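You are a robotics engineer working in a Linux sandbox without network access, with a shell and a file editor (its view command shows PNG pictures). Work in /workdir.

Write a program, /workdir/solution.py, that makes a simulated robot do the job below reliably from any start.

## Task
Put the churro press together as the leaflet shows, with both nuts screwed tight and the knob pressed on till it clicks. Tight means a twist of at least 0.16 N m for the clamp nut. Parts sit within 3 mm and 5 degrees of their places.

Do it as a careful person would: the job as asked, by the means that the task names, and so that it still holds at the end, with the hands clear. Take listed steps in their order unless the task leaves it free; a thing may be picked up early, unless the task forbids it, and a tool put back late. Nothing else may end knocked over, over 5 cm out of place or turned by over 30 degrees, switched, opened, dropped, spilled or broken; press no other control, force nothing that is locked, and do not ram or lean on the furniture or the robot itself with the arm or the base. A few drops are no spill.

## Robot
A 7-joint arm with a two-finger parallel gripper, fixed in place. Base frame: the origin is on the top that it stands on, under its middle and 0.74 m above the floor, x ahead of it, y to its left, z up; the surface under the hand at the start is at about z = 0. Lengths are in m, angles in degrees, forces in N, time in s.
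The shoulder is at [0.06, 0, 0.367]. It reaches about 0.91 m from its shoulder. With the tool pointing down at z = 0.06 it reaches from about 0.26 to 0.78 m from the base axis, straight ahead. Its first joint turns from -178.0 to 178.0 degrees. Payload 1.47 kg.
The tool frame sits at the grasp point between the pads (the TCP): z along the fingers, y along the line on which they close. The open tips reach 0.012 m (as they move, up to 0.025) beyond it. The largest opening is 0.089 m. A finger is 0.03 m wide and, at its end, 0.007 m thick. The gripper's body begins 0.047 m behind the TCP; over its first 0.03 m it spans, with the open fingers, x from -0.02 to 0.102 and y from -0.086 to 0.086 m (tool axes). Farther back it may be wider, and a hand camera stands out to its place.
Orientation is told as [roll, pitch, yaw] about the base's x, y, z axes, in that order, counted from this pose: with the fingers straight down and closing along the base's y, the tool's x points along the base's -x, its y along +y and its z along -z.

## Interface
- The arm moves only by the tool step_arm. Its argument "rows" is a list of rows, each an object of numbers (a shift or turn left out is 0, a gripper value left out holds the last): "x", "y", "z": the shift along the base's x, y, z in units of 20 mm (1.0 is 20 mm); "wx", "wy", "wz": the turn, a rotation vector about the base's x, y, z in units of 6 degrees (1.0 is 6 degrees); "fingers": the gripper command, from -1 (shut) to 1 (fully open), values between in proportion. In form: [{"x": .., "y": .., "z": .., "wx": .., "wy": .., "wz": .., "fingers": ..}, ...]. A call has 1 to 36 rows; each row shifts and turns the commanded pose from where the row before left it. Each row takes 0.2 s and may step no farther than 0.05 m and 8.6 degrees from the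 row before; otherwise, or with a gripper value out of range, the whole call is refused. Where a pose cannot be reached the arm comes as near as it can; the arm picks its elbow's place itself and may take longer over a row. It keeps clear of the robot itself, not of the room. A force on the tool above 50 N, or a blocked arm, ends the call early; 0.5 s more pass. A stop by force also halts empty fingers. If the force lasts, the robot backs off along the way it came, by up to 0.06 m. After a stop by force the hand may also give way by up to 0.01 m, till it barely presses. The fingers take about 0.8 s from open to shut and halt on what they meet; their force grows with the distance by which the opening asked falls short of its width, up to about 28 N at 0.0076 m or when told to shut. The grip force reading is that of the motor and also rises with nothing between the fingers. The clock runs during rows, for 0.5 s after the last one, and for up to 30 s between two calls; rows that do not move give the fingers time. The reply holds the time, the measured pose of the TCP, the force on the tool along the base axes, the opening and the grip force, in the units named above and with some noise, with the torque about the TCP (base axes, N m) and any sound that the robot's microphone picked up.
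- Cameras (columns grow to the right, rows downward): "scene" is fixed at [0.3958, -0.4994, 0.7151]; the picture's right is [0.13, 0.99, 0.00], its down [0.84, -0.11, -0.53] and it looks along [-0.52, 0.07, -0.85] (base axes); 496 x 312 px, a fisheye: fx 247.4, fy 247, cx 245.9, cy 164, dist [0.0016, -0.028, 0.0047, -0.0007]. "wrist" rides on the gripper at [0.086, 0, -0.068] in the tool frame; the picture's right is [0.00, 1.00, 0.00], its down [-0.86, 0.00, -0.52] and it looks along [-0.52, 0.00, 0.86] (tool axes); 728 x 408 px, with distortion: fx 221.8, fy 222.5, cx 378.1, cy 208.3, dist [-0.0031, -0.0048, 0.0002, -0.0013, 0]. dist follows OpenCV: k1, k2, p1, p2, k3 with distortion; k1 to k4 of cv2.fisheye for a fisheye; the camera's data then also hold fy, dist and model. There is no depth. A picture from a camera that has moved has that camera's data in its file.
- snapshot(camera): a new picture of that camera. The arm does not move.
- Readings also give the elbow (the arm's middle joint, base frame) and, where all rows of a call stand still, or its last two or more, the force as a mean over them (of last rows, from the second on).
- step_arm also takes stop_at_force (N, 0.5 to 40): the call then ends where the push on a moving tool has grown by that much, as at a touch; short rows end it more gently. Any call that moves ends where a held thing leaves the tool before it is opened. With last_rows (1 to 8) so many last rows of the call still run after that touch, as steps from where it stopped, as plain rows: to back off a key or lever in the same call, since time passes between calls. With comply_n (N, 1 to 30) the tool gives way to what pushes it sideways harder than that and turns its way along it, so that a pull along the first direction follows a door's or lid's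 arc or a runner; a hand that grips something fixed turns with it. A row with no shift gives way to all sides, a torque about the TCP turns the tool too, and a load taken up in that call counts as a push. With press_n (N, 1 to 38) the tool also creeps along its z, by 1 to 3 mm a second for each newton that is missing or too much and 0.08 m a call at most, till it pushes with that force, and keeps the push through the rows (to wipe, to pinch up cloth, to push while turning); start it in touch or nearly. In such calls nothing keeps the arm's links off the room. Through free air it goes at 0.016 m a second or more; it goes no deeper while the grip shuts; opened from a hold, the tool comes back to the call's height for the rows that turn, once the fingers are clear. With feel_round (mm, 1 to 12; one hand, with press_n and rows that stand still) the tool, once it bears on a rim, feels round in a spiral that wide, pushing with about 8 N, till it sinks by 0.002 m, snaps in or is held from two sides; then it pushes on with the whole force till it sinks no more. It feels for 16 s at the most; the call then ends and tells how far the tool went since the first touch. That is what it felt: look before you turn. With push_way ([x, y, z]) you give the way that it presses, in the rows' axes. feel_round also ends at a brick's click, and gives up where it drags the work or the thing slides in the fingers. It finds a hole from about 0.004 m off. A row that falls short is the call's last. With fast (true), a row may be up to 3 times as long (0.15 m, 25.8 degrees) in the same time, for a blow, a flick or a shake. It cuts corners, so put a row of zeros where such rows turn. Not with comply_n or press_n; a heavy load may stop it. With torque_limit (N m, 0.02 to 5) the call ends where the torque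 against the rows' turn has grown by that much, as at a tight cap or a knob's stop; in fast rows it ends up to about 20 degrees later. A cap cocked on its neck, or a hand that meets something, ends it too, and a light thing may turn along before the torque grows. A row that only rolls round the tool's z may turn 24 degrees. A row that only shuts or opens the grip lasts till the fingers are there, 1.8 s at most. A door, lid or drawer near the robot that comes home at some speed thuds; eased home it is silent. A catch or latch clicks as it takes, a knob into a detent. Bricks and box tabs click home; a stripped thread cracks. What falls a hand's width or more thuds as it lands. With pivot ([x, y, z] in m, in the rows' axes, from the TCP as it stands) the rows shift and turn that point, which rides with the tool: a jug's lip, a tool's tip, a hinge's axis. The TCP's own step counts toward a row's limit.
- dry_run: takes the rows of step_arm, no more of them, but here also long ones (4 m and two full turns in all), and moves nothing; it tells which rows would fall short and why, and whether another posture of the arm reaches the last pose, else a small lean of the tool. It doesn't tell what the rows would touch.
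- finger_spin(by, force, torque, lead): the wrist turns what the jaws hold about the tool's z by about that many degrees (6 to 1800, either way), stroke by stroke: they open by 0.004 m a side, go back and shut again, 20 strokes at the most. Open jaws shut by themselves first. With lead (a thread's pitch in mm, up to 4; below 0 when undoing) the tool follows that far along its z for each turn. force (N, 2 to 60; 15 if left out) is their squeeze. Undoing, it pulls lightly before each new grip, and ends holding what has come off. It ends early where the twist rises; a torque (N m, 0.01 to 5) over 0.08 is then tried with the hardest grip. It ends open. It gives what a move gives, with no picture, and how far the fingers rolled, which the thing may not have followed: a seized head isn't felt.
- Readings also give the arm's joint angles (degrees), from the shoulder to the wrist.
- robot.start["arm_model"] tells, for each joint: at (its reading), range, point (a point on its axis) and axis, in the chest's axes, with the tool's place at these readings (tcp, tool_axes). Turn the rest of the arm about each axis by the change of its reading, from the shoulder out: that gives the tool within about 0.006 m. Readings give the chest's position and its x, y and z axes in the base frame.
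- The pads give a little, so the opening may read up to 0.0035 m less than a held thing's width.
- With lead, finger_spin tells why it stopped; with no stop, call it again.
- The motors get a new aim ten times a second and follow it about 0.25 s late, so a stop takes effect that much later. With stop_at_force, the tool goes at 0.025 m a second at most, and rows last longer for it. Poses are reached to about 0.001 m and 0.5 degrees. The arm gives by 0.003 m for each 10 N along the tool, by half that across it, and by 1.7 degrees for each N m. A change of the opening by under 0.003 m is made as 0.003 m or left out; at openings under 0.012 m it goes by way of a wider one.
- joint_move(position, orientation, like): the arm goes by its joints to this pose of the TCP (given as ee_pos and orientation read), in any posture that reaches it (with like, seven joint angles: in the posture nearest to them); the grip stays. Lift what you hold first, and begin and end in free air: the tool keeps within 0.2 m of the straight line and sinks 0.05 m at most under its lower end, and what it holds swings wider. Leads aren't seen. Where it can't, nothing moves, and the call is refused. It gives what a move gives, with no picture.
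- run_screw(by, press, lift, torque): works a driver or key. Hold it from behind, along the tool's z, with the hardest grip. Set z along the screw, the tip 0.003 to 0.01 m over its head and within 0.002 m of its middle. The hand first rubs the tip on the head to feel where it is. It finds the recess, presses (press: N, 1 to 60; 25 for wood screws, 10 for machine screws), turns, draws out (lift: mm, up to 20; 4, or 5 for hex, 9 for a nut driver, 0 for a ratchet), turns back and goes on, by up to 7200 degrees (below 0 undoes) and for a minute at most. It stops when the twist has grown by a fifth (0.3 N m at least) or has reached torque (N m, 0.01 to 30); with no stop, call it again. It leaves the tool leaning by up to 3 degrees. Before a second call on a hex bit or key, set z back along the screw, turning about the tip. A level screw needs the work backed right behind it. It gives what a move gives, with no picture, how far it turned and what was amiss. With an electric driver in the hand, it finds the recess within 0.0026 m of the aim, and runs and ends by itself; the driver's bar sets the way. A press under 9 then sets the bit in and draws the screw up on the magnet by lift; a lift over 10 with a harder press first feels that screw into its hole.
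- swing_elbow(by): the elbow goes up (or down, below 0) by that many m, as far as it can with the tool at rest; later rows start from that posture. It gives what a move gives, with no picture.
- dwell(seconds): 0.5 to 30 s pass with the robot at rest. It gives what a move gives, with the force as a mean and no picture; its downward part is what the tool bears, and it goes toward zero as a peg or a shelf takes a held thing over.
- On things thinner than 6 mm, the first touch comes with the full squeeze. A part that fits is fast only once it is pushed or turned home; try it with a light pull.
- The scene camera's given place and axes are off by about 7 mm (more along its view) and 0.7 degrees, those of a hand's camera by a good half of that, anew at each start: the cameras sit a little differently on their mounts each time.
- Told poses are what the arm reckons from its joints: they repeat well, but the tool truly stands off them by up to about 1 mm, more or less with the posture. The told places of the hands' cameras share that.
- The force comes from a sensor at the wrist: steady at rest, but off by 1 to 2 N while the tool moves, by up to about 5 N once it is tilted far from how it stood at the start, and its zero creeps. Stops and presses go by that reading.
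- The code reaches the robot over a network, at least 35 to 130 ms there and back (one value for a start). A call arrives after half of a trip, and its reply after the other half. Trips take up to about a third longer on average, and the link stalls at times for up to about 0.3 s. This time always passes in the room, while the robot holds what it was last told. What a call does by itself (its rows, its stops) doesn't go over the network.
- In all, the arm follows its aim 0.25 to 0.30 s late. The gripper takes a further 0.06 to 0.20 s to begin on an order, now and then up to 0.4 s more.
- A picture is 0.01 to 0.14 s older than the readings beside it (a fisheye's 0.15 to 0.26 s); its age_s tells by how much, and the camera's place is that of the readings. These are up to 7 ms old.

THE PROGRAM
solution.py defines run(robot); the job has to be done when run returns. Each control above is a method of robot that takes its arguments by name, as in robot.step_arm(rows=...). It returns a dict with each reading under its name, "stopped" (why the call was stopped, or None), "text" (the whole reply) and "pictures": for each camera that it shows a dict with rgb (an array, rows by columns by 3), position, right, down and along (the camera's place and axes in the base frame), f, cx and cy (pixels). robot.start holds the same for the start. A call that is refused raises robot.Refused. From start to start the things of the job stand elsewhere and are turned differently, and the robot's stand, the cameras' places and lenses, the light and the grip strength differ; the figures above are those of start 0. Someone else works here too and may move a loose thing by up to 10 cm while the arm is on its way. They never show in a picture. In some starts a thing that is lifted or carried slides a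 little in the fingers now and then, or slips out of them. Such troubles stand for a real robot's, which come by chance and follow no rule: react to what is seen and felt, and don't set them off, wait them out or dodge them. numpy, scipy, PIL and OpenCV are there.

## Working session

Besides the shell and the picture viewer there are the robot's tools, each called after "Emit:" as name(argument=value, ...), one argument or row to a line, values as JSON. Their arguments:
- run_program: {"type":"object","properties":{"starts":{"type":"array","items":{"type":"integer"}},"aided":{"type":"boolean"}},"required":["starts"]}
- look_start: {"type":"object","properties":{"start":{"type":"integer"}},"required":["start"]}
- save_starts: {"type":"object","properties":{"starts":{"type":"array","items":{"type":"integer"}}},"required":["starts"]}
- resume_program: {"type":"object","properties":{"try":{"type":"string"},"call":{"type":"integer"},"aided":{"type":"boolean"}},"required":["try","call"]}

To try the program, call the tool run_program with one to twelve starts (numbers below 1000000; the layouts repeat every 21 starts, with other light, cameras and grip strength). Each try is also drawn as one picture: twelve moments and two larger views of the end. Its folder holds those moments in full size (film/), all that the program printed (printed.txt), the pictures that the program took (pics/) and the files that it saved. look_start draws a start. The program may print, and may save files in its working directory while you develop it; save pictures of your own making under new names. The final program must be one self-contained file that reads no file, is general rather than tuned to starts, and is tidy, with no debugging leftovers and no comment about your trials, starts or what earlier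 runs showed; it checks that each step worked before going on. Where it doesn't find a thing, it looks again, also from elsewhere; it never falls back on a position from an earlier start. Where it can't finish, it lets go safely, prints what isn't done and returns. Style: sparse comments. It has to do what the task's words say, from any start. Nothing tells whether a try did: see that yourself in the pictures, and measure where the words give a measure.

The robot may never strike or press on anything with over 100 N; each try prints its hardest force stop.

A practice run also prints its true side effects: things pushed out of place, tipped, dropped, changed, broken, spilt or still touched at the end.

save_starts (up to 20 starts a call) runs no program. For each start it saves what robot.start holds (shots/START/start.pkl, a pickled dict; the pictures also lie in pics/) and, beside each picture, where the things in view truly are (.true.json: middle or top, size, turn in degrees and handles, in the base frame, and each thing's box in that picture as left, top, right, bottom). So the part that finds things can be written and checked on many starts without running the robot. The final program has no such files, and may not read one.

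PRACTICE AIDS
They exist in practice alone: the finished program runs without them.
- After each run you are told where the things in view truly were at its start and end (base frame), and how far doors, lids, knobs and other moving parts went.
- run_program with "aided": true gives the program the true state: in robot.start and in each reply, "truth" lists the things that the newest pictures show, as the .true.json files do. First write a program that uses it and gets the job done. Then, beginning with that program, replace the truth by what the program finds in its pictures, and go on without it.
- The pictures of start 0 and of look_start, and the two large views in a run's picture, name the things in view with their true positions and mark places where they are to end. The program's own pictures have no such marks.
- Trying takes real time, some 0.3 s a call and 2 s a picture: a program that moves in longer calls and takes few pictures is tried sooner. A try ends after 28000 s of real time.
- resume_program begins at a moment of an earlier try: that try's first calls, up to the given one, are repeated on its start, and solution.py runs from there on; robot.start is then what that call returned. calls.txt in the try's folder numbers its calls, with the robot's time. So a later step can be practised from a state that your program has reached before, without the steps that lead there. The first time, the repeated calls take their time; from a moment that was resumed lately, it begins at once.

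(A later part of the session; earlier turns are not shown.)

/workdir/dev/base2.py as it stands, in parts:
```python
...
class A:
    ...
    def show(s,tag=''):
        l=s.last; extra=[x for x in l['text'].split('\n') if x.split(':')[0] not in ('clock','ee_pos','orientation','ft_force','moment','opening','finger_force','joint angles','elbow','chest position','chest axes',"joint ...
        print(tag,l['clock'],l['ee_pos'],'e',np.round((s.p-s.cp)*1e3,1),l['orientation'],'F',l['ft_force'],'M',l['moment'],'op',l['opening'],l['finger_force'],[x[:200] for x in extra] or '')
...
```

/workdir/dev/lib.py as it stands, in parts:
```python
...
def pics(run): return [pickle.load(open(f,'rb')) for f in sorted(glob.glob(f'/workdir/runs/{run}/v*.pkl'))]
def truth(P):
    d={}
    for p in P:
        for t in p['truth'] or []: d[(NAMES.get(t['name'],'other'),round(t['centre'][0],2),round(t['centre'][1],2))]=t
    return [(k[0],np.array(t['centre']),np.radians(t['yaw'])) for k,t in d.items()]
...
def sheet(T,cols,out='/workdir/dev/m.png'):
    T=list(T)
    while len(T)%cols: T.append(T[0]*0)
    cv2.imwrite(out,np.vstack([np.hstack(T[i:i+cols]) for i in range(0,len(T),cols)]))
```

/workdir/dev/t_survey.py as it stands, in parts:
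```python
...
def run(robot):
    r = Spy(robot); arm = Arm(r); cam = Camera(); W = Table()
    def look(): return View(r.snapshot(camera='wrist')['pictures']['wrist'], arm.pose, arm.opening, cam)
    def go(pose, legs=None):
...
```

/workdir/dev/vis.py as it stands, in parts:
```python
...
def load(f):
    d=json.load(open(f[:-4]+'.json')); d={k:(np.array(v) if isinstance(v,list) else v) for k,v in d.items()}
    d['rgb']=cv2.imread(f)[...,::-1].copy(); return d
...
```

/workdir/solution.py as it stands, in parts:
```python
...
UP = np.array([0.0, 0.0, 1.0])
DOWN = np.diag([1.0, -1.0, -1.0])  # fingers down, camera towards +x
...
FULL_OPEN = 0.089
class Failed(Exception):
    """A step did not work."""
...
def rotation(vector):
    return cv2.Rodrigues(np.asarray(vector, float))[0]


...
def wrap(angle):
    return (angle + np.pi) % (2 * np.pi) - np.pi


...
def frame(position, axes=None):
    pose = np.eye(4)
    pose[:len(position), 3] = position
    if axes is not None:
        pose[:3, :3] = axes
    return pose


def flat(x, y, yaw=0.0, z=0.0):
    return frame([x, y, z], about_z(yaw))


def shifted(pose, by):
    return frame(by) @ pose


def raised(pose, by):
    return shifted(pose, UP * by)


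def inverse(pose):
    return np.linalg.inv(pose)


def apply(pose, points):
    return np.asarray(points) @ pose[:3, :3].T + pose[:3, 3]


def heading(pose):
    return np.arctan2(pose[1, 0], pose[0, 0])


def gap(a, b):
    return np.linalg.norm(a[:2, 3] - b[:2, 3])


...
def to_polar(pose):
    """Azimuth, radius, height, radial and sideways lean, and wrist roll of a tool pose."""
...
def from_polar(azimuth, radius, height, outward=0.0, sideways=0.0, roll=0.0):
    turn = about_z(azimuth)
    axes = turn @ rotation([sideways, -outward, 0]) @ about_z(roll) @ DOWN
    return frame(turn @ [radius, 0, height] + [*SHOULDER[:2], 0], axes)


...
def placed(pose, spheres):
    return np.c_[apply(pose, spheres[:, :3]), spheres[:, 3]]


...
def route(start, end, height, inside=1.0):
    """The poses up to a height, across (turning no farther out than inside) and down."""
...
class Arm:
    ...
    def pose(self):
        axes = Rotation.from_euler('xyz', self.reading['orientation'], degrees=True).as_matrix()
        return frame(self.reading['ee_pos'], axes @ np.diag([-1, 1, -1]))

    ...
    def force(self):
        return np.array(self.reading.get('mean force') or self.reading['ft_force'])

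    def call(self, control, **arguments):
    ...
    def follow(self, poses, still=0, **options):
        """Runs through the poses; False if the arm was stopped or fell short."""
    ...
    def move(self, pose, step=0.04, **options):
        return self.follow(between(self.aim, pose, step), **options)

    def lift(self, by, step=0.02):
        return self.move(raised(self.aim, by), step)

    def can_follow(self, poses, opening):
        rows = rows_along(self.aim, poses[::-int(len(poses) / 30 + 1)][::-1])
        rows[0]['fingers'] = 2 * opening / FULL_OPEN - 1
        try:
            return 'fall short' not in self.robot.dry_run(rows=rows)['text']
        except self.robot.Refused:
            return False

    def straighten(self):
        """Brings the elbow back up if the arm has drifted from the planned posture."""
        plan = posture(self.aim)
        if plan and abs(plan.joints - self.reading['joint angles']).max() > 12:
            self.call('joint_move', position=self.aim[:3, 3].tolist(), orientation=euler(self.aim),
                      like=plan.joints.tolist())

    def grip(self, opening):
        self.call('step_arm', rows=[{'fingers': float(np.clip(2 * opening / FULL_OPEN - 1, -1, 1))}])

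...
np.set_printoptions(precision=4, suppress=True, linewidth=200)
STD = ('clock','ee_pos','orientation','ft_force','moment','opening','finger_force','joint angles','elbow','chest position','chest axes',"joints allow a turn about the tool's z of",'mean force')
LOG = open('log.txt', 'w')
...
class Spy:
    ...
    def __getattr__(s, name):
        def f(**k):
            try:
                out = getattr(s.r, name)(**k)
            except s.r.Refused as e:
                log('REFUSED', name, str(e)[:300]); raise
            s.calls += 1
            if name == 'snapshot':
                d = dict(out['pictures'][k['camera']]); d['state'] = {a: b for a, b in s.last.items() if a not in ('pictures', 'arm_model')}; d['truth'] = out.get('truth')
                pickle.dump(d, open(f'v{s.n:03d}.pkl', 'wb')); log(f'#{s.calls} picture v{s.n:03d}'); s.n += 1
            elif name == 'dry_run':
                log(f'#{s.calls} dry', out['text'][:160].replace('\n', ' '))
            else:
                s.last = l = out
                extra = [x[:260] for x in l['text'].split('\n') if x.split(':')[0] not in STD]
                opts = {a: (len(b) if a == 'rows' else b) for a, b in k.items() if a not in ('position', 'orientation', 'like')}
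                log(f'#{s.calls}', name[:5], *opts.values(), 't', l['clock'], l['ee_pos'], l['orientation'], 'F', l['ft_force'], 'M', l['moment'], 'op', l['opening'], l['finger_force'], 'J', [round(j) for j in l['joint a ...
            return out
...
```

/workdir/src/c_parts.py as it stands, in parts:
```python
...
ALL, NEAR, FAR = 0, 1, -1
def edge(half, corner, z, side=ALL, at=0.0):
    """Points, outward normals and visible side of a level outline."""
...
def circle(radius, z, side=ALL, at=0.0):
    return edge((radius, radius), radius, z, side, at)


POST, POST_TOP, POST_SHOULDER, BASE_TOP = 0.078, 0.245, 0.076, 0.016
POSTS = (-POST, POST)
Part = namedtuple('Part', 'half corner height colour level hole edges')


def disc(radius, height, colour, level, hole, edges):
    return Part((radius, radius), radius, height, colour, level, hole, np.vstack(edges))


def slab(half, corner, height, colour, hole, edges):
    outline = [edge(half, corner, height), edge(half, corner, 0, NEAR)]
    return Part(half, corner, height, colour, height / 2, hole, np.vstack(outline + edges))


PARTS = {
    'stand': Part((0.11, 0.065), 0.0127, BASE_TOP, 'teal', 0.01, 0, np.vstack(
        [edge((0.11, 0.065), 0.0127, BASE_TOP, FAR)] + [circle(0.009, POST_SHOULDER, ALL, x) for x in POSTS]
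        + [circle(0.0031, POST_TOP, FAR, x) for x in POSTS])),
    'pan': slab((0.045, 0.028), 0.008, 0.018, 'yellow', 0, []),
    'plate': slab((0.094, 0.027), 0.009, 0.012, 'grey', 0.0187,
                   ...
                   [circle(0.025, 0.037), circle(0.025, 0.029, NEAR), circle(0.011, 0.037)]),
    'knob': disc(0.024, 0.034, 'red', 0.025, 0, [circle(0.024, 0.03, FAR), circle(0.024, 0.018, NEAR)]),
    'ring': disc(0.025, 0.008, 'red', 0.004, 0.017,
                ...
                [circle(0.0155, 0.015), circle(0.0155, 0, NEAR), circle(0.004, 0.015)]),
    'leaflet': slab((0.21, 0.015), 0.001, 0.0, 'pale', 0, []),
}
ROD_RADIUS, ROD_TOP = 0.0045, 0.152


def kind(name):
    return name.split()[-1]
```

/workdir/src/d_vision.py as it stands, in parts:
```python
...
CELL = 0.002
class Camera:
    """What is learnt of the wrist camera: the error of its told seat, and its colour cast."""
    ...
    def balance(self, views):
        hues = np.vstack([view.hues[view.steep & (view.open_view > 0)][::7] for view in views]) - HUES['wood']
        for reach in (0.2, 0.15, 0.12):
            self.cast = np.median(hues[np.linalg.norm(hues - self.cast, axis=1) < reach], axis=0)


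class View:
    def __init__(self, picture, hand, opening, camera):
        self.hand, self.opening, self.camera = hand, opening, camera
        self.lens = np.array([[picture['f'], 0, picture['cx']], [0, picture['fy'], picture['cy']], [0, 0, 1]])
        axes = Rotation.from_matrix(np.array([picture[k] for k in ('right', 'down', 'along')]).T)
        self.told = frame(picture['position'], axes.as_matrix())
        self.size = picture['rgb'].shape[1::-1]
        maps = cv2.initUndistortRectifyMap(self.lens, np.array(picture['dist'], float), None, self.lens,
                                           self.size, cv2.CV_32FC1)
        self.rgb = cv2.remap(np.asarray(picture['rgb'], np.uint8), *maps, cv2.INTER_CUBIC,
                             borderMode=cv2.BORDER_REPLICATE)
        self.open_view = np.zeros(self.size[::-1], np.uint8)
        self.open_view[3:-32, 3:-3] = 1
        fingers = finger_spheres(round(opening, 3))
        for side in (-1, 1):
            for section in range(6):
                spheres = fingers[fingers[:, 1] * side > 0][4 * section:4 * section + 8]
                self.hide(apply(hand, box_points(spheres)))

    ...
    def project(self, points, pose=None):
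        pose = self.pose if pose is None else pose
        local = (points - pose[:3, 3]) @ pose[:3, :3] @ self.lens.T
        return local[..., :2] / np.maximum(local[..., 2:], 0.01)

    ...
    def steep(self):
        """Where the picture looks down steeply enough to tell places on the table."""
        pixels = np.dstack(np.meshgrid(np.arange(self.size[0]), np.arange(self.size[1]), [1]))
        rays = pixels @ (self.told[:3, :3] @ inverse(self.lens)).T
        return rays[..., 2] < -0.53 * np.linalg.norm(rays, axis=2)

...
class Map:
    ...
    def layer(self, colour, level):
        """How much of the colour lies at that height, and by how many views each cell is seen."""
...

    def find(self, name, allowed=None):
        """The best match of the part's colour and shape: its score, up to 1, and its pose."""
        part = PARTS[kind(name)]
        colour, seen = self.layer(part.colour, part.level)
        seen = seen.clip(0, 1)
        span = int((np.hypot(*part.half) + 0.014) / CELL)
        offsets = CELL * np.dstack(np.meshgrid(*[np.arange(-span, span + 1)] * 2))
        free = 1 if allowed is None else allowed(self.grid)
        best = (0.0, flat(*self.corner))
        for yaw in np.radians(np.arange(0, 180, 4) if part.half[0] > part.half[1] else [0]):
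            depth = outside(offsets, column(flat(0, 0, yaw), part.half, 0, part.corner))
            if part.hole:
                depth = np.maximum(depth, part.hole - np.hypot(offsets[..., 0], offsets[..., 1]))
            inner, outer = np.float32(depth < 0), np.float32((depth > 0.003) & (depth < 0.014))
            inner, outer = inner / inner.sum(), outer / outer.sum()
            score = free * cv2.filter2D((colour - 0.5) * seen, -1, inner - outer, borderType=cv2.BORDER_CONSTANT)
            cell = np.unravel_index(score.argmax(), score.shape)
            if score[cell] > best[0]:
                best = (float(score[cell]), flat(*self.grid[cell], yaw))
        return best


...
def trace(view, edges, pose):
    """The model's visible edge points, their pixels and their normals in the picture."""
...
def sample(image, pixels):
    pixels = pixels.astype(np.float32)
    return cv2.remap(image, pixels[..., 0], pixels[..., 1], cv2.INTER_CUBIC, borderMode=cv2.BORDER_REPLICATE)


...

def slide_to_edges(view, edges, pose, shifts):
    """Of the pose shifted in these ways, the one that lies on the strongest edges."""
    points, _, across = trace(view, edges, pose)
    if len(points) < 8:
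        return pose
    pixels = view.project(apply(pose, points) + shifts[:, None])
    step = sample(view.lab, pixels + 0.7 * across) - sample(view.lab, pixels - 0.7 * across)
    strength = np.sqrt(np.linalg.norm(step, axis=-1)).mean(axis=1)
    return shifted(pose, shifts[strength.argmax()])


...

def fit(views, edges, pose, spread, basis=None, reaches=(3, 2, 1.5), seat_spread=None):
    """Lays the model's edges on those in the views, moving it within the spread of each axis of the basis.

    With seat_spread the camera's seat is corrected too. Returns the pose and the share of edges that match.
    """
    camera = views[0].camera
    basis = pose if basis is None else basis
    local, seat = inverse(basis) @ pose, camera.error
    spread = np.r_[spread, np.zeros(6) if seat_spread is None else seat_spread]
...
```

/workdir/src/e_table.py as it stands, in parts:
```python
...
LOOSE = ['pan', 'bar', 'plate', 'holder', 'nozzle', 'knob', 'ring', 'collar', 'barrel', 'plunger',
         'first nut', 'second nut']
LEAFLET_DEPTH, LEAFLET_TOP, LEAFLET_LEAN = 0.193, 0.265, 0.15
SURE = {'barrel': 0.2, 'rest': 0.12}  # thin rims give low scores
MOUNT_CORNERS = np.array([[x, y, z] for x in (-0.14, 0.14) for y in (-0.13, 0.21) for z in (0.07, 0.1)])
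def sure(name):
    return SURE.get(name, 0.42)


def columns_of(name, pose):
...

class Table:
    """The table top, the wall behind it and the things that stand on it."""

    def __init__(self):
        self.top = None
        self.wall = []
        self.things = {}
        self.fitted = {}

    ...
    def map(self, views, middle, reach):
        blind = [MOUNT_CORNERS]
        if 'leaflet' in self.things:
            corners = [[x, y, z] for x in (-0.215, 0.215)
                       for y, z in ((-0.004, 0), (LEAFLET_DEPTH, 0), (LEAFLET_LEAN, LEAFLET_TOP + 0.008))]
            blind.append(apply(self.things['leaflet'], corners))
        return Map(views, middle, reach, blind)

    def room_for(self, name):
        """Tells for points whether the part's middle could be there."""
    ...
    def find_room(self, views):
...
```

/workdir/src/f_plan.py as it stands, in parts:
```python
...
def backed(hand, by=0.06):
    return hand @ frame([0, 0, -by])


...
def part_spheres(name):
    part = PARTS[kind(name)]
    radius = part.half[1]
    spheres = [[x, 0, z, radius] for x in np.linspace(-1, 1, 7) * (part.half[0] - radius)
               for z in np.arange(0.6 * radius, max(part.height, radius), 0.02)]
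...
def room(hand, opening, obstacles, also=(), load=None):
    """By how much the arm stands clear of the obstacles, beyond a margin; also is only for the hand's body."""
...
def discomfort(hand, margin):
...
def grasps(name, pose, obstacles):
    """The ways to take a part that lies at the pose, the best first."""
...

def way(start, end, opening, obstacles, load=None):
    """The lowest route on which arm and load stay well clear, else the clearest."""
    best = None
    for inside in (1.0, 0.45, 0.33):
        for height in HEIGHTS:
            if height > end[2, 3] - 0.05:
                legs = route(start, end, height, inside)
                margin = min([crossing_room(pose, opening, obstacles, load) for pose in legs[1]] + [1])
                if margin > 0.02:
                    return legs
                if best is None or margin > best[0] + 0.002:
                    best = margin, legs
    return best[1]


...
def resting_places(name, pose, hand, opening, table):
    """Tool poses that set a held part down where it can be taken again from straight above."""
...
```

View /workdir/dev/m.png

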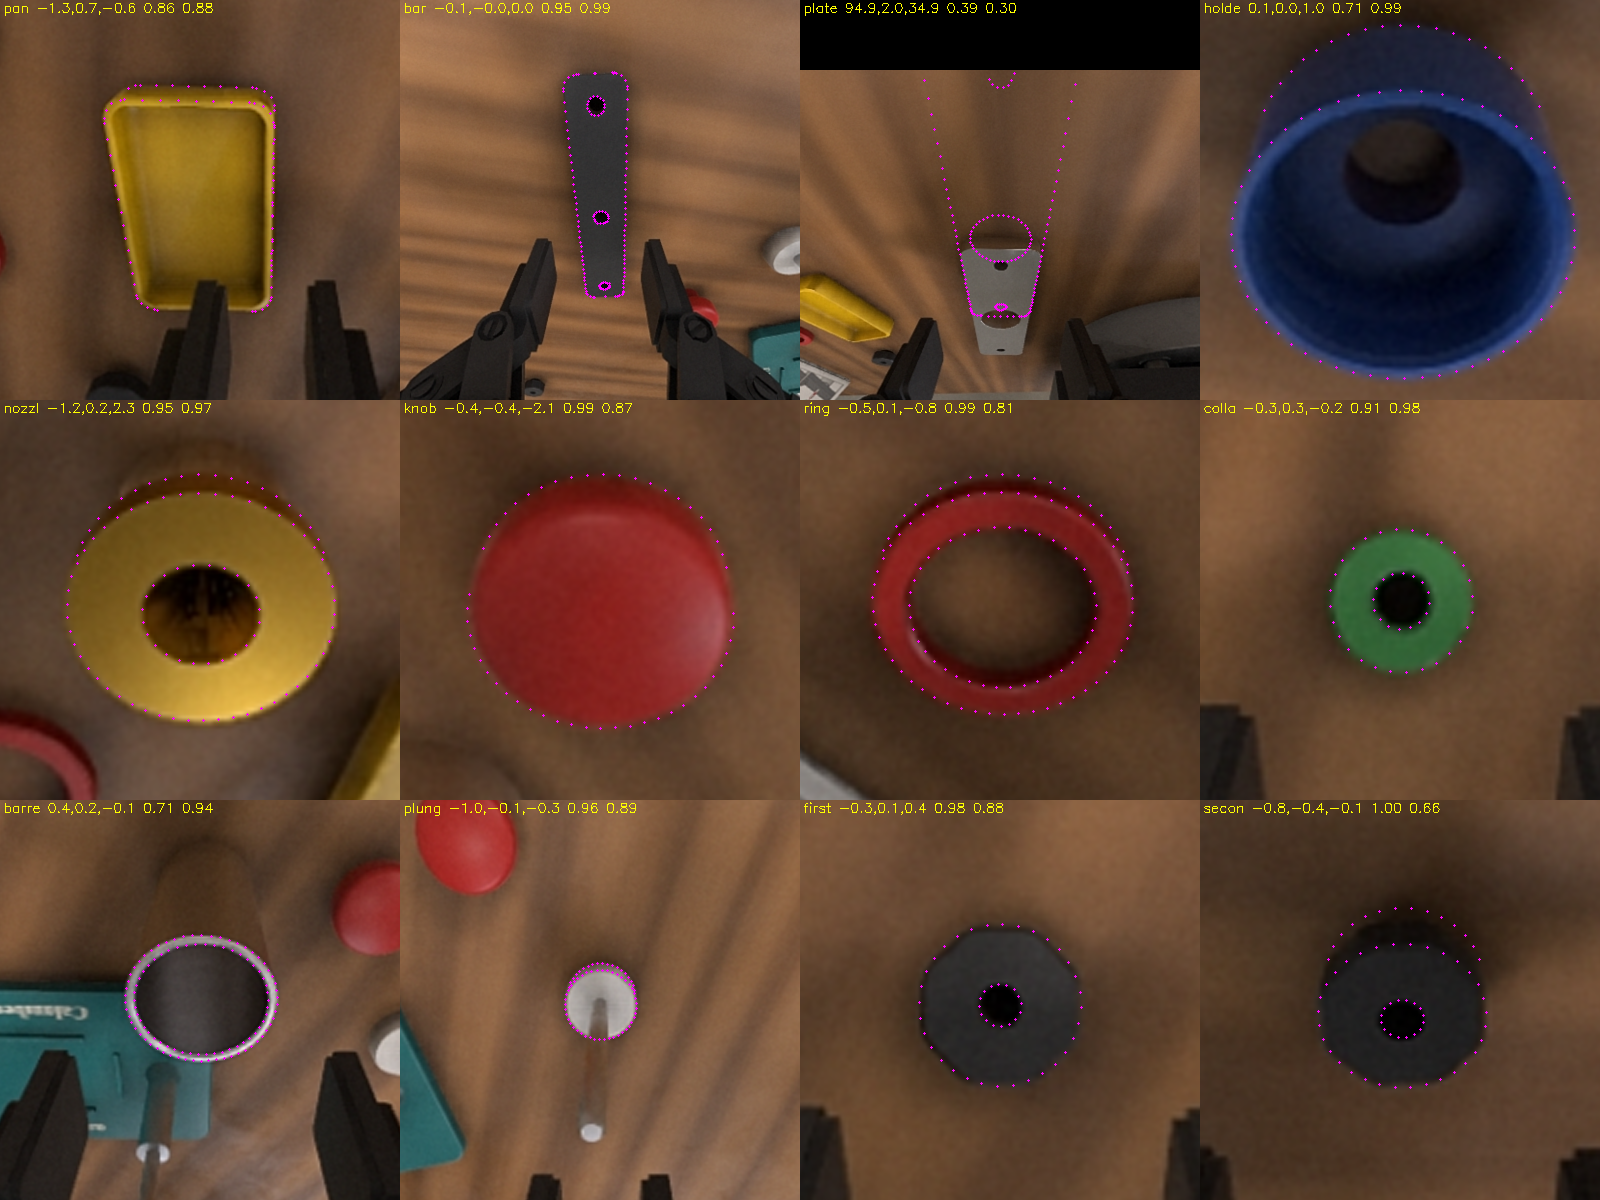

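```bash
cd /workdir/dev; python3 - <<'E'
from lib import *
import os
for run in sorted(os.listdir('/workdir/runs'))[7:]:
    P=pics(run); T=truth(P)
    print(run,[(n,c.round(3).tolist()) for n,c,y in T if n in('nozzle','rest')])
print(P[-1]['truth'][0]); print({t['name']:t['size'] for p in P for t in p['truth']})
E
sed -n 1,5p ../runs/008_start10/calls.txt | cut -c1-300; ls ../runs/008_start10
```

```text
009_start0 [('nozzle', [0.395, -0.057, 0.019]), ('rest', [0.405, -0.16, 0.016])]
009_start1 [('nozzle', [0.585, 0.011, 0.019]), ('rest', [0.668, 0.095, 0.016])]
009_start2 [('nozzle', [0.226, 0.353, 0.019]), ('rest', [0.4, 0.173, 0.016])]
009_start3 [('nozzle', [0.637, 0.405, 0.019]), ('rest', [0.668, 0.095, 0.016])]
009_start4 [('nozzle', [0.318, 0.254, 0.023]), ('rest', [0.318, 0.254, 0.016])]
009_start5 [('nozzle', [0.45, -0.258, 0.019]), ('rest', [0.405, 0.04, 0.016])]
009_start6 [('nozzle', [0.301, 0.605, 0.019]), ('rest', [0.405, 0.44, 0.016])]
009_start7 [('nozzle', [0.216, 0.281, 0.019]), ('rest', [0.355, 0.29, 0.016])]
009_start8 [('nozzle', [0.411, -0.26, 0.019]), ('rest', [0.405, -0.16, 0.016])]
009_start9 [('nozzle', [0.594, -0.03, 0.019]), ('rest', [0.47, 0.103, 0.016])]
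010_start12 [('nozzle', [0.553, 0.243, 0.019]), ('rest', [0.668, 0.166, 0.016])]
010_start13 [('nozzle', [0.586, -0.024, 0.019]), ('rest', [0.4, 0.103, 0.016])]
010_start14 [('nozzle', [0.199, 0.288, 0.019]), ('rest', [0.405, 0.09, 0.016])]
010_start15 [('nozzle', [0.439, -0.191, 0.019]), ('rest', [0.355, 0.09, 0.016])]
010_start16 [('nozzle', [0.323, -0.022, 0.019]), ('rest', [0.405, -0.06, 0.016])]
010_start17 [('nozzle', [0.662, -0.043, 0.019]), ('rest', [0.47, 0.103, 0.016])]
010_start18 [('nozzle', [0.38, -0.037, 0.019]), ('rest', [0.4, 0.173, 0.016])]
010_start19 [('nozzle', [0.431, -0.176, 0.023]), ('rest', [0.431, -0.176, 0.016])]
{'name': 'press stand', 'centre': [0.341, -0.35, 0.122], 'size': [0.22, 0.13, 0.245], 'yaw': -151.0, 'tilt': 0, 'foot_top_z': [0.0, 0.245]}
{'press stand': [0.22, 0.13, 0.245], 'drip pan': [0.09, 0.056, 0.018], 'bridge plate': [0.188, 0.054, 0.012], 'nozzle holder': [0.059, 0.059, 0.044], 'star nozzle': [0.05, 0.05, 0.037], 'seal ring': [0.05, 0.05, 0.008], 'dough barrel': [0.051, 0.051, 0.11], 'dough plunger': [0.043, 0.043, 0.152], 'guide bar': [0.188, 0.036, 0.014], 'clamp nut': [0.032, 0.032, 0.015], 'palm knob': [0.048, 0.048, 0.034], 'stop collar': [0.028, 0.027, 0.012], 'churro press leaflet': [0.42, 0.193, 0.265], 'nozzle rest': [0.038, 0.038, 0.032]}
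1 1.2 s step_arm
2 4.3 s joint_move
3 5.9 s step_arm
4 8.1 s step_arm
5 8.2 s snapshot
calls.txt
film
film.png
pics
printed.txt
snap_holder_done.pkl
snap_holder_grip.pkl
snap_holder_in.pkl
snap_holder_lift.pkl
snap_holder_over.pkl
snap_holder_pre.pkl
snap_nozzle_done.pkl
snap_nozzle_grip.pkl
snap_nozzle_in.pkl
snap_nozzle_lift.pkl
snap_nozzle_over.pkl
snap_nozzle_pre.pkl
snap_pan_done.pkl
snap_pan_grip.pkl
snap_pan_in.pkl
snap_pan_lift.pkl
snap_pan_over.pkl
snap_pan_pre.pkl
snap_plate_done.pkl
snap_plate_grip.pkl
snap_plate_in.pkl
snap_plate_lift.pkl
snap_plate_over.pkl
snap_plate_pre.pkl
snap_ring_done.pkl
snap_ring_grip.pkl
snap_ring_in.pkl
snap_ring_lift.pkl
snap_ring_over.pkl
snap_ring_pre.pkl
solution.py
```

```bash
cd /workdir/dev; python3 - <<'E'
from lib import *
T=[]
for n in ('pan','plate','holder','nozzle','ring'):
  for k in ('grip','pre'):
    d=pickle.load(open(f'/workdir/runs/008_start10/snap_{n}_{k}.pkl','rb'))
    im=(d['rgb'] if 'rgb' in d else d['pictures']['wrist']['rgb'])[...,::-1][:,170:590].copy(); cv2.putText(im,n+k,(3,12),0,.45,(0,255,255)); T.append(im)
sheet(T,4)
E
```

```text
(no output)
```

View /workdir/dev/m.png

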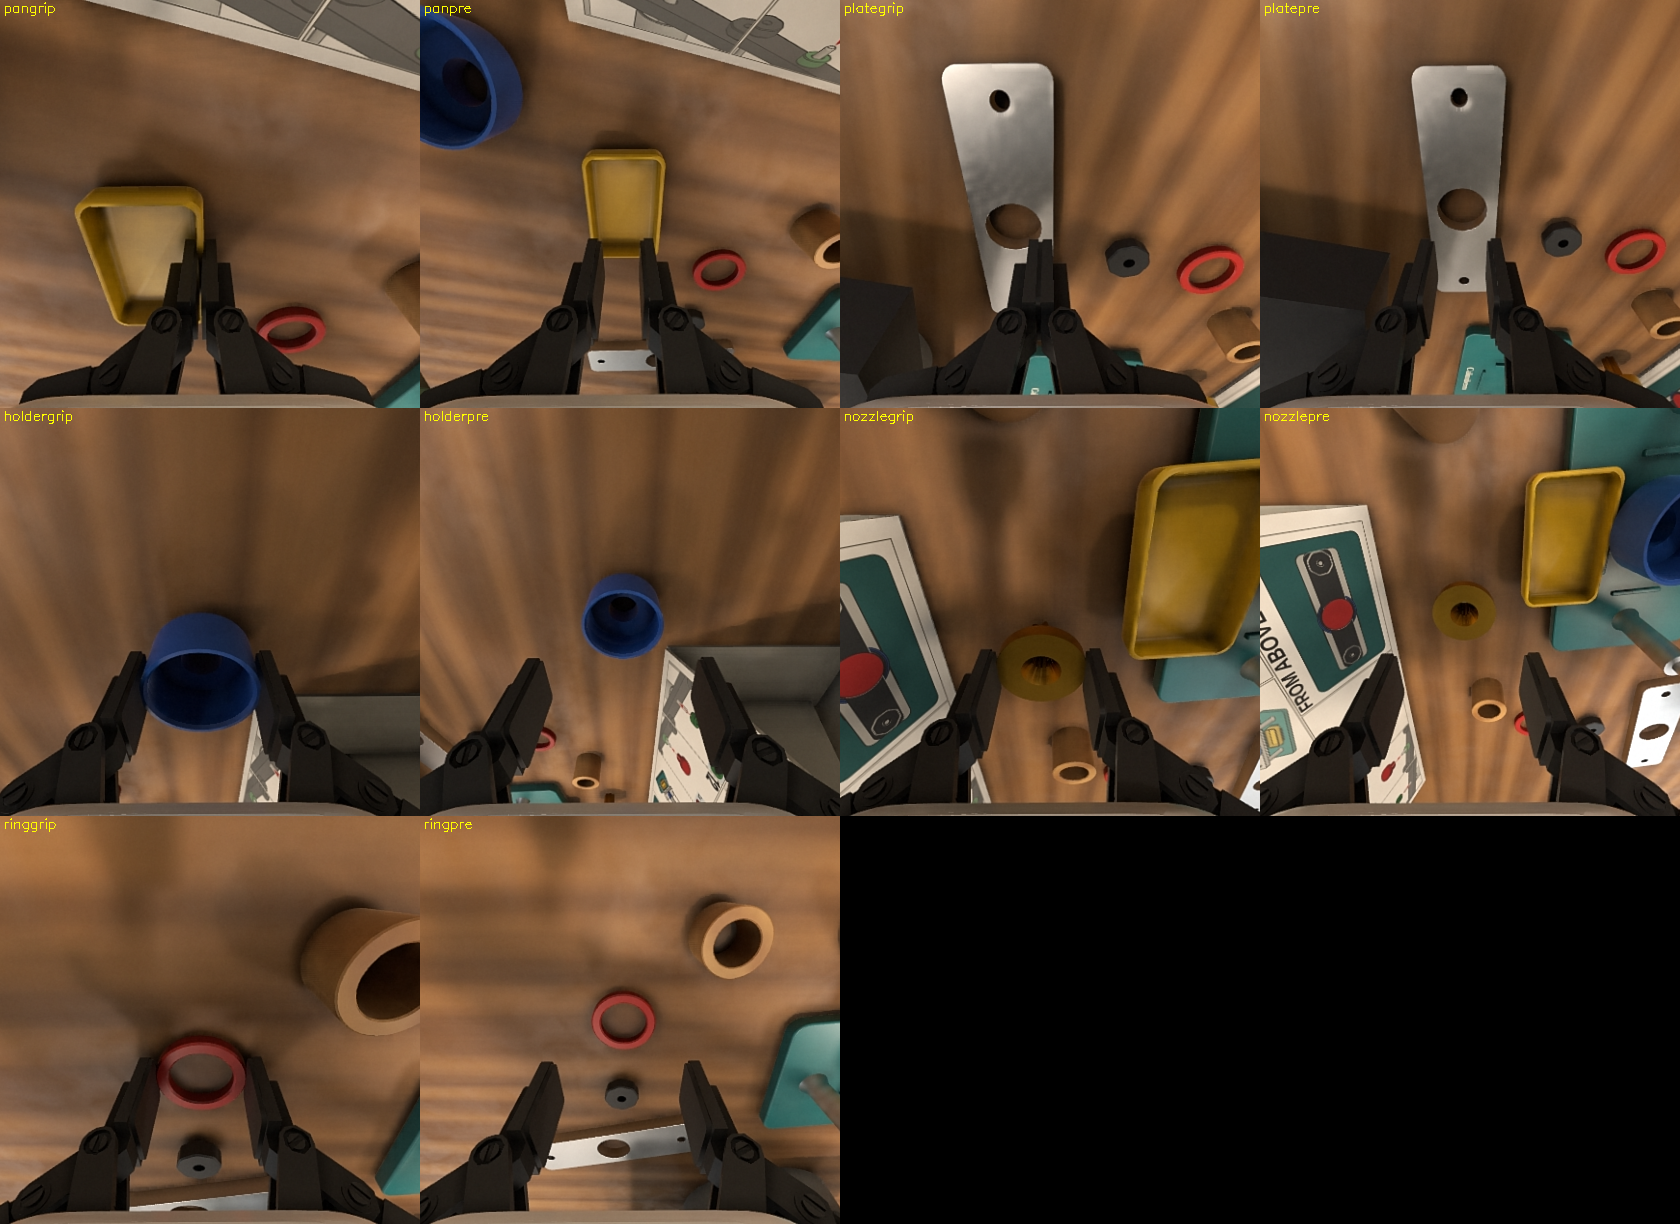

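```bash
cd /workdir; python3 - <<'E'
p='src/d_vision.py'; s=open(p).read()
a=s.index("def slide_to_edges"); b=s.index("def fit(")
s=s[:a]+'''def best_placed(view, edges, poses):
    """Of these poses, which lie near one another, the one that puts the model on the strongest edges."""
    middle = poses[len(poses) // 2]
    points, _, across = trace(view, edges, middle)
    if len(points) < 8:
        return middle
    pixels = view.project(np.array([apply(pose, points) for pose in poses]))
    step = sample(view.lab, pixels + 0.7 * across) - sample(view.lab, pixels - 0.7 * across)
    return poses[np.sqrt(np.linalg.norm(step, axis=-1)).mean(axis=1).argmax()]


def around(pose, reach):
    line = np.linspace(-reach, reach, 2 * int(reach / 0.0008) + 1)
    return [shifted(pose, [x, y]) for x in line for y in line]


'''+s[b:]
s=s.replace("return rays[..., 2] < -0.53 * np.linalg.norm(rays, axis=2)","return rays[..., 2] < -np.clip(self.told[2, 3] / 0.9, 0.25, 0.53) * np.linalg.norm(rays, axis=2)")
s=s.replace('''    def find(self, name, allowed=None):''','''    def covers(self, name, pose):
        """The share of the part's outline that would be in view."""
        part = PARTS[kind(name)]
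        cells = (apply(pose, part.edges[:, :3])[None, :, :2] - self.corner) / CELL
        return (sample(self.layer(part.colour, part.level)[1], cells) > 0.5).mean()

    def find(self, name, allowed=None):''')
s=s.replace("part.half[0] > part.half[1] else [0]","is_long(name) else [0]")
open(p,'w').write(s)

p='src/c_parts.py'; s=open(p).read()
s+='''

def is_long(name):
    return PARTS[kind(name)].half[0] > PARTS[kind(name)].half[1]
'''
s=s.replace("[circle(0.024, 0.03, FAR), circle(0.024, 0.018, NEAR)]","[circle(0.024, 0.0275, FAR), circle(0.024, 0.0165, NEAR)]")
s=s.replace("ROD_RADIUS, ROD_TOP = 0.0045, 0.152\n","")
s=s.replace("POSTS = (-POST, POST)\n","POSTS = (-POST, POST)\nROD_RADIUS, ROD_TOP = 0.0045, 0.152\n")
s=s.replace("    'leaflet': slab(","    'rod': disc(ROD_RADIUS, ROD_TOP, 'grey', ROD_TOP, 0, [circle(0.0036, ROD_TOP)]),\n    'leaflet': slab(")
open(p,'w').write(s)

p='src/e_table.py'; s=open(p).read()
s=s.replace('''            blind.append(apply(self.things['leaflet'], corners))
''','''            blind.append(apply(self.things['leaflet'], corners))
        blind += [hull_of(name, pose) for name, pose in self.fitted.items()]
''')
s=s.replace('''class Table:''','''def hull_of(name, pose):
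    part = PARTS[kind(name)]
    outline = edge(part.half, part.corner, 0)[:, :3]
    return apply(pose, np.vstack([outline, outline + UP * part.height]))


def near(pose, reach):
    return lambda points: np.linalg.norm(points - pose[:2, 3], axis=-1) < reach


def turned_like(pose, other):
    """The same place of a part that has two like ends, turned as nearly like the other as it can be."""
    return flat(*pose[:2, 3], heading(other) + wrap(2 * (heading(pose) - heading(other))) / 2, other[2, 3])


class Table:''')
s+='''
    def refresh(self, views):
        """Follows the loose things that these views show."""
        for name in LOOSE:
            pose = self.things.get(name)
            if pose is None or min(gap(view.hand, pose) for view in views) > 0.3:
                continue
            area = self.map(views, pose[:2, 3], 0.14 + PARTS[kind(name)].half[0])
            if area.covers(name, pose) > 0.85:
                here, there = area.find(name, near(pose, 0.012)), area.find(name, self.room_for(name))
                score, found = there if there[0] > here[0] + 0.2 else here
                if score > 1.2 * sure(name):
                    self.things[name] = turned_like(found, pose)

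    def locate(self, view, name):
        """The exact pose of a thing from close by, or None if it is not about where it was."""
        pose, edges = self.things[name], PARTS[kind(name)].edges
        area = self.map([view], pose[:2, 3], 0.04 + PARTS[kind(name)].half[0])
        score, found = area.find(name, near(pose, 0.02))
        if score < sure(name):
            return None
        pose = best_placed(view, edges, around(turned_like(found, pose), 0.006))
        if name == 'nozzle':
            lifted = fit([view], edges, pose, [0.005, 0.005, 0.005, 0, 0, 0], reaches=(4, 3, 2))[0]
            pose = flat(*lifted[:2, 3], z=IN_REST * (lifted[2, 3] > IN_REST / 2))
        pose, share = fit([view], edges, pose, [0.005, 0.005, 0, 0, 0, 0.06 * is_long(name)], reaches=(4, 3, 2, 1.5))
        return pose if share > 0.35 else None
'''
s=s.replace("SURE = {","IN_REST = 0.004  # how high the nozzle hangs in its rest\nSURE = {")
open(p,'w').write(s)

p='src/f_plan.py'; s=open(p).read()
s=s.replace("def way(start, end, opening, obstacles, load=None):","def way(start, end, opening, obstacles, load=None, lowest=0.0):")
s=s.replace("if height > end[2, 3] - 0.05:","if height > max(end[2, 3] - 0.05, lowest):")
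open(p,'w').write(s)
E
cat > src/g_job.py <<'E'

# ---------------------------------------------------------------- the job

Step = namedtuple('Step', 'name entry seat into')  # heights of the part's foot, and what it goes into or onto
STEPS = [Step('pan', 0.021, 0.016, 'stand'), Step('plate', 0.245, 0.076, 'stand'), Step('holder', 0.088, 0.0735, 'plate'),
         Step('nozzle', 0.089, 0.064, 'holder'), Step('ring', 0.118, 0.101, 'holder'),
         Step('barrel', 0.118, 0.109, 'holder'), Step('plunger', 0.219, 0.109, 'barrel'),
         Step('bar', 0.261, 0.219, 'plunger'), Step('first nut', 0.245, 0.233, 'stand'),
         Step('second nut', 0.245, 0.233, 'stand'), Step('collar', 0.261, 0.233, 'plunger'),
         Step('knob', 0.261, 0.245, 'plunger')]
NUT_POSTS = {'first nut': -POST, 'second nut': POST}
HOLDER_RIM = 0.118
SURVEY = [(-80, 0.33, 0), (-62, 0.38, 33), (-22, 0.38, 33), (0, 0.33, 0), (22, 0.38, 33), (62, 0.38, 33), (80, 0.33, 0)]
EVERYTHING = ['stand'] + LOOSE[:-2] + ['rest'] + LOOSE[-2:]
SEAT_SPREAD = [0.003, 0.003, 0.004, 0.007, 0.007, 0.007]
HELD_SPREAD = [0.003, 0.0005, 0.003, 0.005, 0.08, 0.01]
PECKS = [(0, 0)] + [radius * np.array([np.cos(a), np.sin(a)]) for radius, count in ((0.0012, 6), (0.0024, 10))
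                    for a in np.arange(count) * 2 * np.pi / count]


class Job:
    def __init__(self, robot):
        self.arm, self.table, self.camera = Arm(robot), Table(), Camera()
        self.name = self.grip = self.held = self.bias = None

    @property
    def stand(self):
        return self.table.things['stand']

    def look(self):
        picture = self.arm.robot.snapshot(camera='wrist')['pictures']['wrist']
        return View(picture, self.arm.pose, self.arm.opening, self.camera)

    def cross(self, poses):
        for first in range(0, len(poses), 14):
            if not self.arm.follow(poses[first:first + 14], still=first + 14 >= len(poses)):
                raise Failed('the arm did not get where it should')
            self.arm.straighten()

    def go(self, pose, lowest=0.0):
        load = placed(self.held, part_spheres(self.name)) if self.arm.holding else None
        up, across, down = way(self.arm.aim, pose, self.arm.opening, self.table.obstacles(), load, lowest)
        self.cross(up + across)
        if not self.arm.follow(down, still=1):
            raise Failed('the arm did not get where it should')

    # ---- finding

    def survey(self, turn=0):
        views = []
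        for azimuth, radius, lean in SURVEY[::1 if to_polar(self.arm.aim)[0] < 0 else -1]:
            pose = from_polar(np.radians(azimuth + turn), radius, 0.42, np.radians(lean), 0, np.radians(3 * turn))
            self.cross(sum(route(self.arm.aim, pose, 0.42, 0.38), []))
            views.append(self.look())
        return views

    def get_bearings(self):
        self.arm.grip(FULL_OPEN)
        views = self.survey()
        self.camera.balance(views)
        self.table.find_room(views)
        if self.table.find(views, ['stand']):
            views += self.survey(turn=14)
            if self.table.find(views, ['stand']):
                raise Failed('the stand is not to be seen')
        self.table.find(views, EVERYTHING)
        views += self.views_of_stand(4)
        edges = PARTS['stand'].edges
        pose, _ = fit(views, edges[edges[:, 2] == BASE_TOP], self.stand, [0.01, 0.01, 0, 0, 0, 0.05],
                      reaches=(9, 6, 4), seat_spread=SEAT_SPREAD)
        pose, _ = fit(views, edges, pose, [0.01, 0.01, 0.002, 0, 0, 0.05], reaches=(5, 3, 2, 1.5),
                      seat_spread=SEAT_SPREAD)
        self.table.find(views, EVERYTHING[1:])
        self.table.things['stand'] = flat(*pose[:2, 3], heading(pose))

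    def views_of_stand(self, count):
        hands = [self.stand @ flat(0, 0, turn, 0.31) @ frame([0], DOWN) for turn in np.radians([50, 130, 230, 310])]
        hands = [hand for hand in hands if room(hand, self.arm.opening, self.table.obstacles()) > 0]
        views = []
        for hand in sorted(hands, key=lambda hand: to_polar(hand)[5])[:count]:
            self.go(hand)
            views.append(self.look())
        return views

    def search(self, name):
        self.arm.grip(FULL_OPEN)
        for turn in (14, -14):
            views = self.survey(turn)
            self.table.refresh(views)
            if not self.table.find(views, [name]):
                return
        raise Failed(f'the {name} is not to be seen')

    # ---- taking

    def choose_grasp(self, name):
        for grasp in grasps(name, self.table.things[name], self.table.obstacles(but=name))[:12]:
            opening = grasp.grip.width + grasp.grip.spare
            legs = way(self.arm.aim, backed(grasp.hand), opening, self.table.obstacles(), lowest=0.27)
            if self.arm.can_follow(sum(legs, []) + [grasp.hand], opening):
                return grasp, legs
        raise Failed(f'there is no room to take the {name}')

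    def hover_over(self, name):
        """Brings the open fingers over the part; gives the grasp, or None if things have moved meanwhile."""
        things = self.table.things
        if name not in things:
            self.search(name)
        planned_at = things[name]
        grasp, (up, across, down) = self.choose_grasp(name)
        opening = grasp.grip.width + grasp.grip.spare
        self.cross(up + across)
        self.table.refresh([self.look()])
        if gap(things[name], planned_at) > 0.015 or room(backed(grasp.hand), opening, self.table.obstacles()) < -0.01:
            return None
        self.arm.grip(opening)
        self.arm.follow(down, still=1)
        view = self.look()
        pose = self.table.locate(view, name)
        if pose is None:
            self.arm.follow(down[::-1] + (up + across)[-1:])
            self.arm.grip(FULL_OPEN)
            if self.table.find([view, self.look()], [name], things[name][:2, 3], 0.25):
                self.search(name)
            return None
        things[name] = pose
        hand = pose @ inverse(planned_at) @ grasp.hand
        return grasp._replace(hand=hand) if room(hand, opening, self.table.obstacles(but=name)) > -0.008 else None

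    def close_on(self, name, grasp):
        arm, edges = self.arm, PARTS[kind(name)].edges
        above = backed(grasp.hand, 0.045)
        arm.move(above)
        arm.aim = arm.pose
        if arm.move(grasp.hand, 0.004, still=1, stop_at_force=4):
            arm.grip(grasp.grip.width - (0.004 if name == 'ring' else 0.012))
            if abs(arm.opening - grasp.grip.width) < 0.006:
                view = self.look()
                pose = best_placed(view, edges, around(self.table.things[name], 0.005))
                pose, share = fit([view], edges, pose, [0.003, 0.003, 0, 0, 0, 0.05 * is_long(name)])
                if share > 0.35:
                    self.name, self.grip, self.held = name, grasp.grip, inverse(view.hand) @ pose
                    self.bias = inverse(self.fit_held(view, pose)[0]) @ pose
                    del self.table.things[name]
                    arm.holding = True
                    arm.lift(0.045, 0.012)
                    return True
            arm.grip(grasp.grip.width + grasp.grip.spare)
        arm.move(backed(grasp.hand))
        return False

    def fit_held(self, view, pose):
        pads = view.hand @ frame([0, 0, 0.015])
        return fit([view], PARTS[kind(self.name)].edges, pose, HELD_SPREAD, pads)

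    def check_held(self, view):
        """Measures anew how the part sits in the fingers."""
        pads = view.hand @ frame([0, 0, 0.015])
        expected = view.hand @ self.held @ inverse(self.bias)
        pose, share = self.fit_held(view, expected)
        slid = [pads @ frame([x, 0, z], rotation([0, tilt, 0])) @ inverse(pads) @ expected
                for x in np.linspace(-0.008, 0.008, 17) for z in np.linspace(-0.008, 0.008, 17)
                for tilt in np.radians(np.linspace(-12, 12, 9))]
        other, other_share = self.fit_held(view, best_placed(view, PARTS[kind(self.name)].edges, slid))
        if other_share > share + 0.1:
            pose, share = other, other_share
        if share < 0.3:
            raise Failed(f'the {self.name} is not seen in the fingers')
        self.held = inverse(view.hand) @ pose @ self.bias

    def let_go(self):
        self.arm.holding = False
        self.arm.grip(self.grip.width + self.grip.spare)

    def set_aside(self):
        """Puts the held part down at a free spot."""
        name, arm = self.name, self.arm
        opening = self.grip.width + self.grip.spare
        start = raised(arm.aim, -(arm.aim @ self.held)[2, 3])
        for hand in resting_places(name, start @ self.held, start, opening, self.table):
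            if arm.can_follow(sum(route(arm.aim, hand, 0.2), []), arm.opening):
                break
        else:
            raise Failed(f'there is no room to put the {name} down')
        self.go(raised(hand, 0.02))
        arm.move(raised(hand, 0.004), 0.004, stop_at_force=2) and arm.move(raised(hand, -0.004), 0.0007, stop_at_force=1.5)
        pose = arm.pose @ self.held
        self.table.things[name] = flat(*pose[:2, 3], heading(pose) * is_long(name))
        self.let_go()
        arm.move(backed(arm.aim), 0.02)

    def take(self, name):
        for _ in range(8):
            grasp = self.hover_over(name)
            if grasp and self.close_on(name, grasp):
                if grasp.direct:
                    return
                self.set_aside()
        raise Failed(f'the {name} could not be taken')

    # ---- putting in

    def place_of(self, step):
        """Where the part belongs, by the stand."""
        return self.stand @ frame([NUT_POSTS.get(step.name, 0), 0, step.seat])

    def aim_of(self, step):
        """Where the part has to enter, by what it goes into."""
        place = self.place_of(step)
        if step.into != 'stand':
            place[:2, 3] = self.table.fitted[step.into][:2, 3]
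        return place

    def turn_for(self, step):
        """How to turn the held part at its place so that the hand has the most room."""
        place, choices = self.place_of(step), []
        obstacles = self.table.wall + [c for thing in self.table.things.items() for c in columns_of(*thing)]
        for turn in np.radians(np.arange(0, 360, 180 if is_long(step.name) else 5)):
            hand = place @ flat(0, 0, turn) @ inverse(self.held)
            margin = min(room(raised(hand, up), self.grip.width + self.grip.spare, obstacles)
                         for up in np.arange(0, 0.28 - step.seat, 0.02))
            if margin > -0.01:
                choices.append((discomfort(hand, margin), turn))
        return min(choices)[1] if choices else None

    def foot(self):
        return (self.arm.pose @ self.held)[2, 3]

    def lower(self, place, entry, goal):
        """Lowers the held part at the place, slowly at the entry and the goal, till it meets something."""
        heights = [self.foot()]
        while heights[-1] > goal - 0.003:
            ahead = min(h for h in (heights[-1] - entry, heights[-1] - goal) if h > -0.004)
            heights.append(heights[-1] - np.clip(ahead - 0.002, 0.0008, 0.004))
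        hands = [frame([*place[:2, 3], z], place[:3, :3]) @ inverse(self.held) for z in heights[1:]]
        return self.arm.follow(hands, stop_at_force=2.5)

    def insert(self, place, entry, goal):
        """Brings the part down to the goal height, feeling round where it stands on a rim."""
        for offset in PECKS:
            aim = shifted(place, offset)
            self.arm.move(frame([*aim[:2, 3], max(self.foot() + 0.002, entry + 0.003)], aim[:3, :3])
                          @ inverse(self.held), 0.004)
            self.lower(aim, entry, goal)
            if self.foot() < goal + min(0.002, (entry - goal) / 2):
                return
        raise Failed(f'the {self.name} does not go in')

    def put_in(self, step, turn):
        arm, name = self.arm, step.name
        place = self.aim_of(step) @ flat(0, 0, turn)
        self.go(raised(place, step.entry + 0.025 - step.seat) @ inverse(self.held))
        self.check_held(self.look())
        arm.move(raised(place, step.entry + 0.012 - step.seat) @ inverse(self.held), 0.005)
        arm.aim = arm.pose
        if name in ('nozzle', 'ring'):
            self.insert(place, step.entry, HOLDER_RIM - self.grip.tip)
        elif name == 'bar':
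            self.insert(place, step.entry, POST_TOP + 0.008)
            self.insert(self.place_of(step) @ flat(0, 0, turn), POST_TOP, step.seat)
        elif name in NUT_POSTS:
            self.lower(place, step.entry, step.entry - 0.006)
            self.screw_down()
        elif name == 'knob':
            self.lower(place, step.entry, step.seat)
            self.press_on()
        else:
            self.insert(place, step.entry, step.seat)
        if name != 'knob':
            arm.lift(0.0005)
        self.let_go()
        self.table.fitted[name] = place
        arm.lift(0.02, 0.007)

    def screw_down(self):
        self.arm.holding = False
        for _ in range(5):
            self.arm.call('finger_spin', by=1800, force=15, torque=0.25, lead=1.25)
            self.arm.aim = self.arm.pose
            if 'twist' in self.arm.reading['text']:
                break

    def press_on(self):
        self.arm.follow([], still=0)
        self.arm.call('step_arm', rows=[{}] * 15, press_n=25)
        self.arm.aim = self.arm.pose

    def verify(self, step):
        name = step.name
        self.arm.grip(max(self.arm.opening, 0.06))
        self.arm.lift(0.04)
        view = self.look()
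        edges = PARTS[kind(name)].edges if name != 'plunger' else PARTS['rod'].edges
        pose = best_placed(view, edges, around(self.table.fitted[name], 0.003))
        pose, share = fit([view], edges, pose, [0.002, 0.002, 0, 0, 0, 0.03 * is_long(name)])
        if share > 0.4:
            self.table.fitted[name] = pose
        return pose, share

    def fit_part(self, step):
        self.take(step.name)
        turn = self.turn_for(step)
        if turn is None:
            raise Failed(f'there is no room to put the {step.name} in')
        self.put_in(step, turn)
        self.verify(step)


def run(robot):
    job = Job(robot)
    job.get_bearings()
    for step in STEPS:
        job.fit_part(step)
    job.arm.lift(0.08)
E
cat > dev/hook.py <<'E'

# ---- dev hooks
import pickle, time, traceback, functools
np.set_printoptions(precision=4, suppress=True, linewidth=200)
STD = ('clock','ee_pos','orientation','ft_force','moment','opening','finger_force','joint angles','elbow','chest position','chest axes',"joints allow a turn about the tool's z of",'mean force')
LOG = open('log.txt', 'w')
def log(*a):
    print(*a, file=LOG); LOG.flush()
def short(x):
    if isinstance(x, np.ndarray) and x.shape == (4, 4):
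        return '<%.1f %.1f %.1f h%.1f t%.1f>' % (*(x[:3, 3] * 1e3), np.degrees(heading(x)), np.degrees(np.arccos(min(1, abs(x[2, 2])))))
    if isinstance(x, Step): return x.name
    if isinstance(x, (tuple, list)): return '(' + ' '.join(short(y) for y in x[:8]) + ')'
    if isinstance(x, float): return '%.4g' % x
    if isinstance(x, View): return 'v%d' % x.n
    return str(x)[:60]
class Spy:
    n = 0
    def __init__(s, r):
        s.r = r; s.start = r.start; s.Refused = r.Refused; s.calls = 0; s.last = r.start
    def __getattr__(s, name):
        def f(**k):
            try:
                out = getattr(s.r, name)(**k)
            except s.r.Refused as e:
                log('   REFUSED', name, str(e)[:300]); raise
            s.calls += 1
            if name == 'snapshot':
                d = dict(out['pictures'][k['camera']]); d['state'] = {a: b for a, b in s.last.items() if a not in ('pictures', 'arm_model')}; d['truth'] = out.get('truth')
                j = JOB[0]; d['job'] = dict(error=j.camera.error, cast=j.camera.cast, table=dict(j.table.__dict__), name=j.name, held=j.held, holding=j.arm.holding)
                pickle.dump(d, open(f'v{Spy.n:03d}.pkl', 'wb')); log(f'   #{s.calls} picture v{Spy.n:03d}'); Spy.n += 1
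            elif name == 'dry_run':
                log(f'   #{s.calls} dry', out['text'][:160].replace('\n', ' '))
            else:
                s.last = l = out
                extra = [x[:400] for x in l['text'].split('\n') if x.split(':')[0] not in STD]
                opts = {a: (len(b) if a == 'rows' else b) for a, b in k.items() if a not in ('position', 'orientation', 'like')}
                log(f'   #{s.calls}', name[:5], *opts.values(), 't', l['clock'], l['ee_pos'], l['orientation'], 'F', l['ft_force'], 'M', l['moment'], 'op', l['opening'], l['finger_force'], 'J', [round(j) for j in l['joint angles']], extra or '')
            return out
        return f
JOB = []
def spy_on(cls, names, after=None):
    for n in names.split():
        if not hasattr(cls, n): continue
        def w(old, n):
            @functools.wraps(old)
            def f(self, *a, **k):
                log('>', n, *map(short, a))
                try: r = old(self, *a, **k)
                except Failed as e:
                    log('!', n, type(e).__name__, e); raise
                log('<', n, short(r), *([short(after(self))] if after else [])); return r
            return f
        setattr(cls, n, w(getattr(cls, n), n))
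spy_on(Job, 'survey search hover_over set_aside take turn_for put_in screw_down press_on verify fit_part recover follow_stand stand_up')
spy_on(Job, 'close_on check_held', lambda j: j.held)
spy_on(Job, 'lower', lambda j: j.arm.pose @ j.held)
spy_on(Job, 'get_bearings', lambda j: (j.stand, j.camera.error))
spy_on(Table, 'locate')
_vi = View.__init__
def _v(self, *a): _vi(self, *a); self.n = Spy.n - 1
View.__init__ = _v
_fh = Job.fit_held
def _f(self, view, pose):
    r = _fh(self, view, pose); log('  fit_held', short(inverse(view.hand) @ r[0]), '%.2f' % r[1]); return r
Job.fit_held = _f
_ji = Job.__init__
def _j(self, r): _ji(self, r); JOB.append(self)
Job.__init__ = _j
_run = run
def run(robot):
    try: _run(Spy(robot))
    except Exception:
        log(traceback.format_exc()); print(traceback.format_exc()[-300:])
E
cat > build.sh <<'E'
#!/bin/bash
cd /workdir
if [ "$1" = final ]; then cat src/[a-z]_*.py > solution.py; else cat src/[a-z]_*.py dev/hook.py "$@" > solution.py; fi
python3 -c "import ast;ast.parse(open('solution.py').read())"
E
chmod +x build.sh; ./build.sh; python3 -m pyflakes solution.py 2>&1 | head
```

```text
python3.13: No module named pyflakes
```

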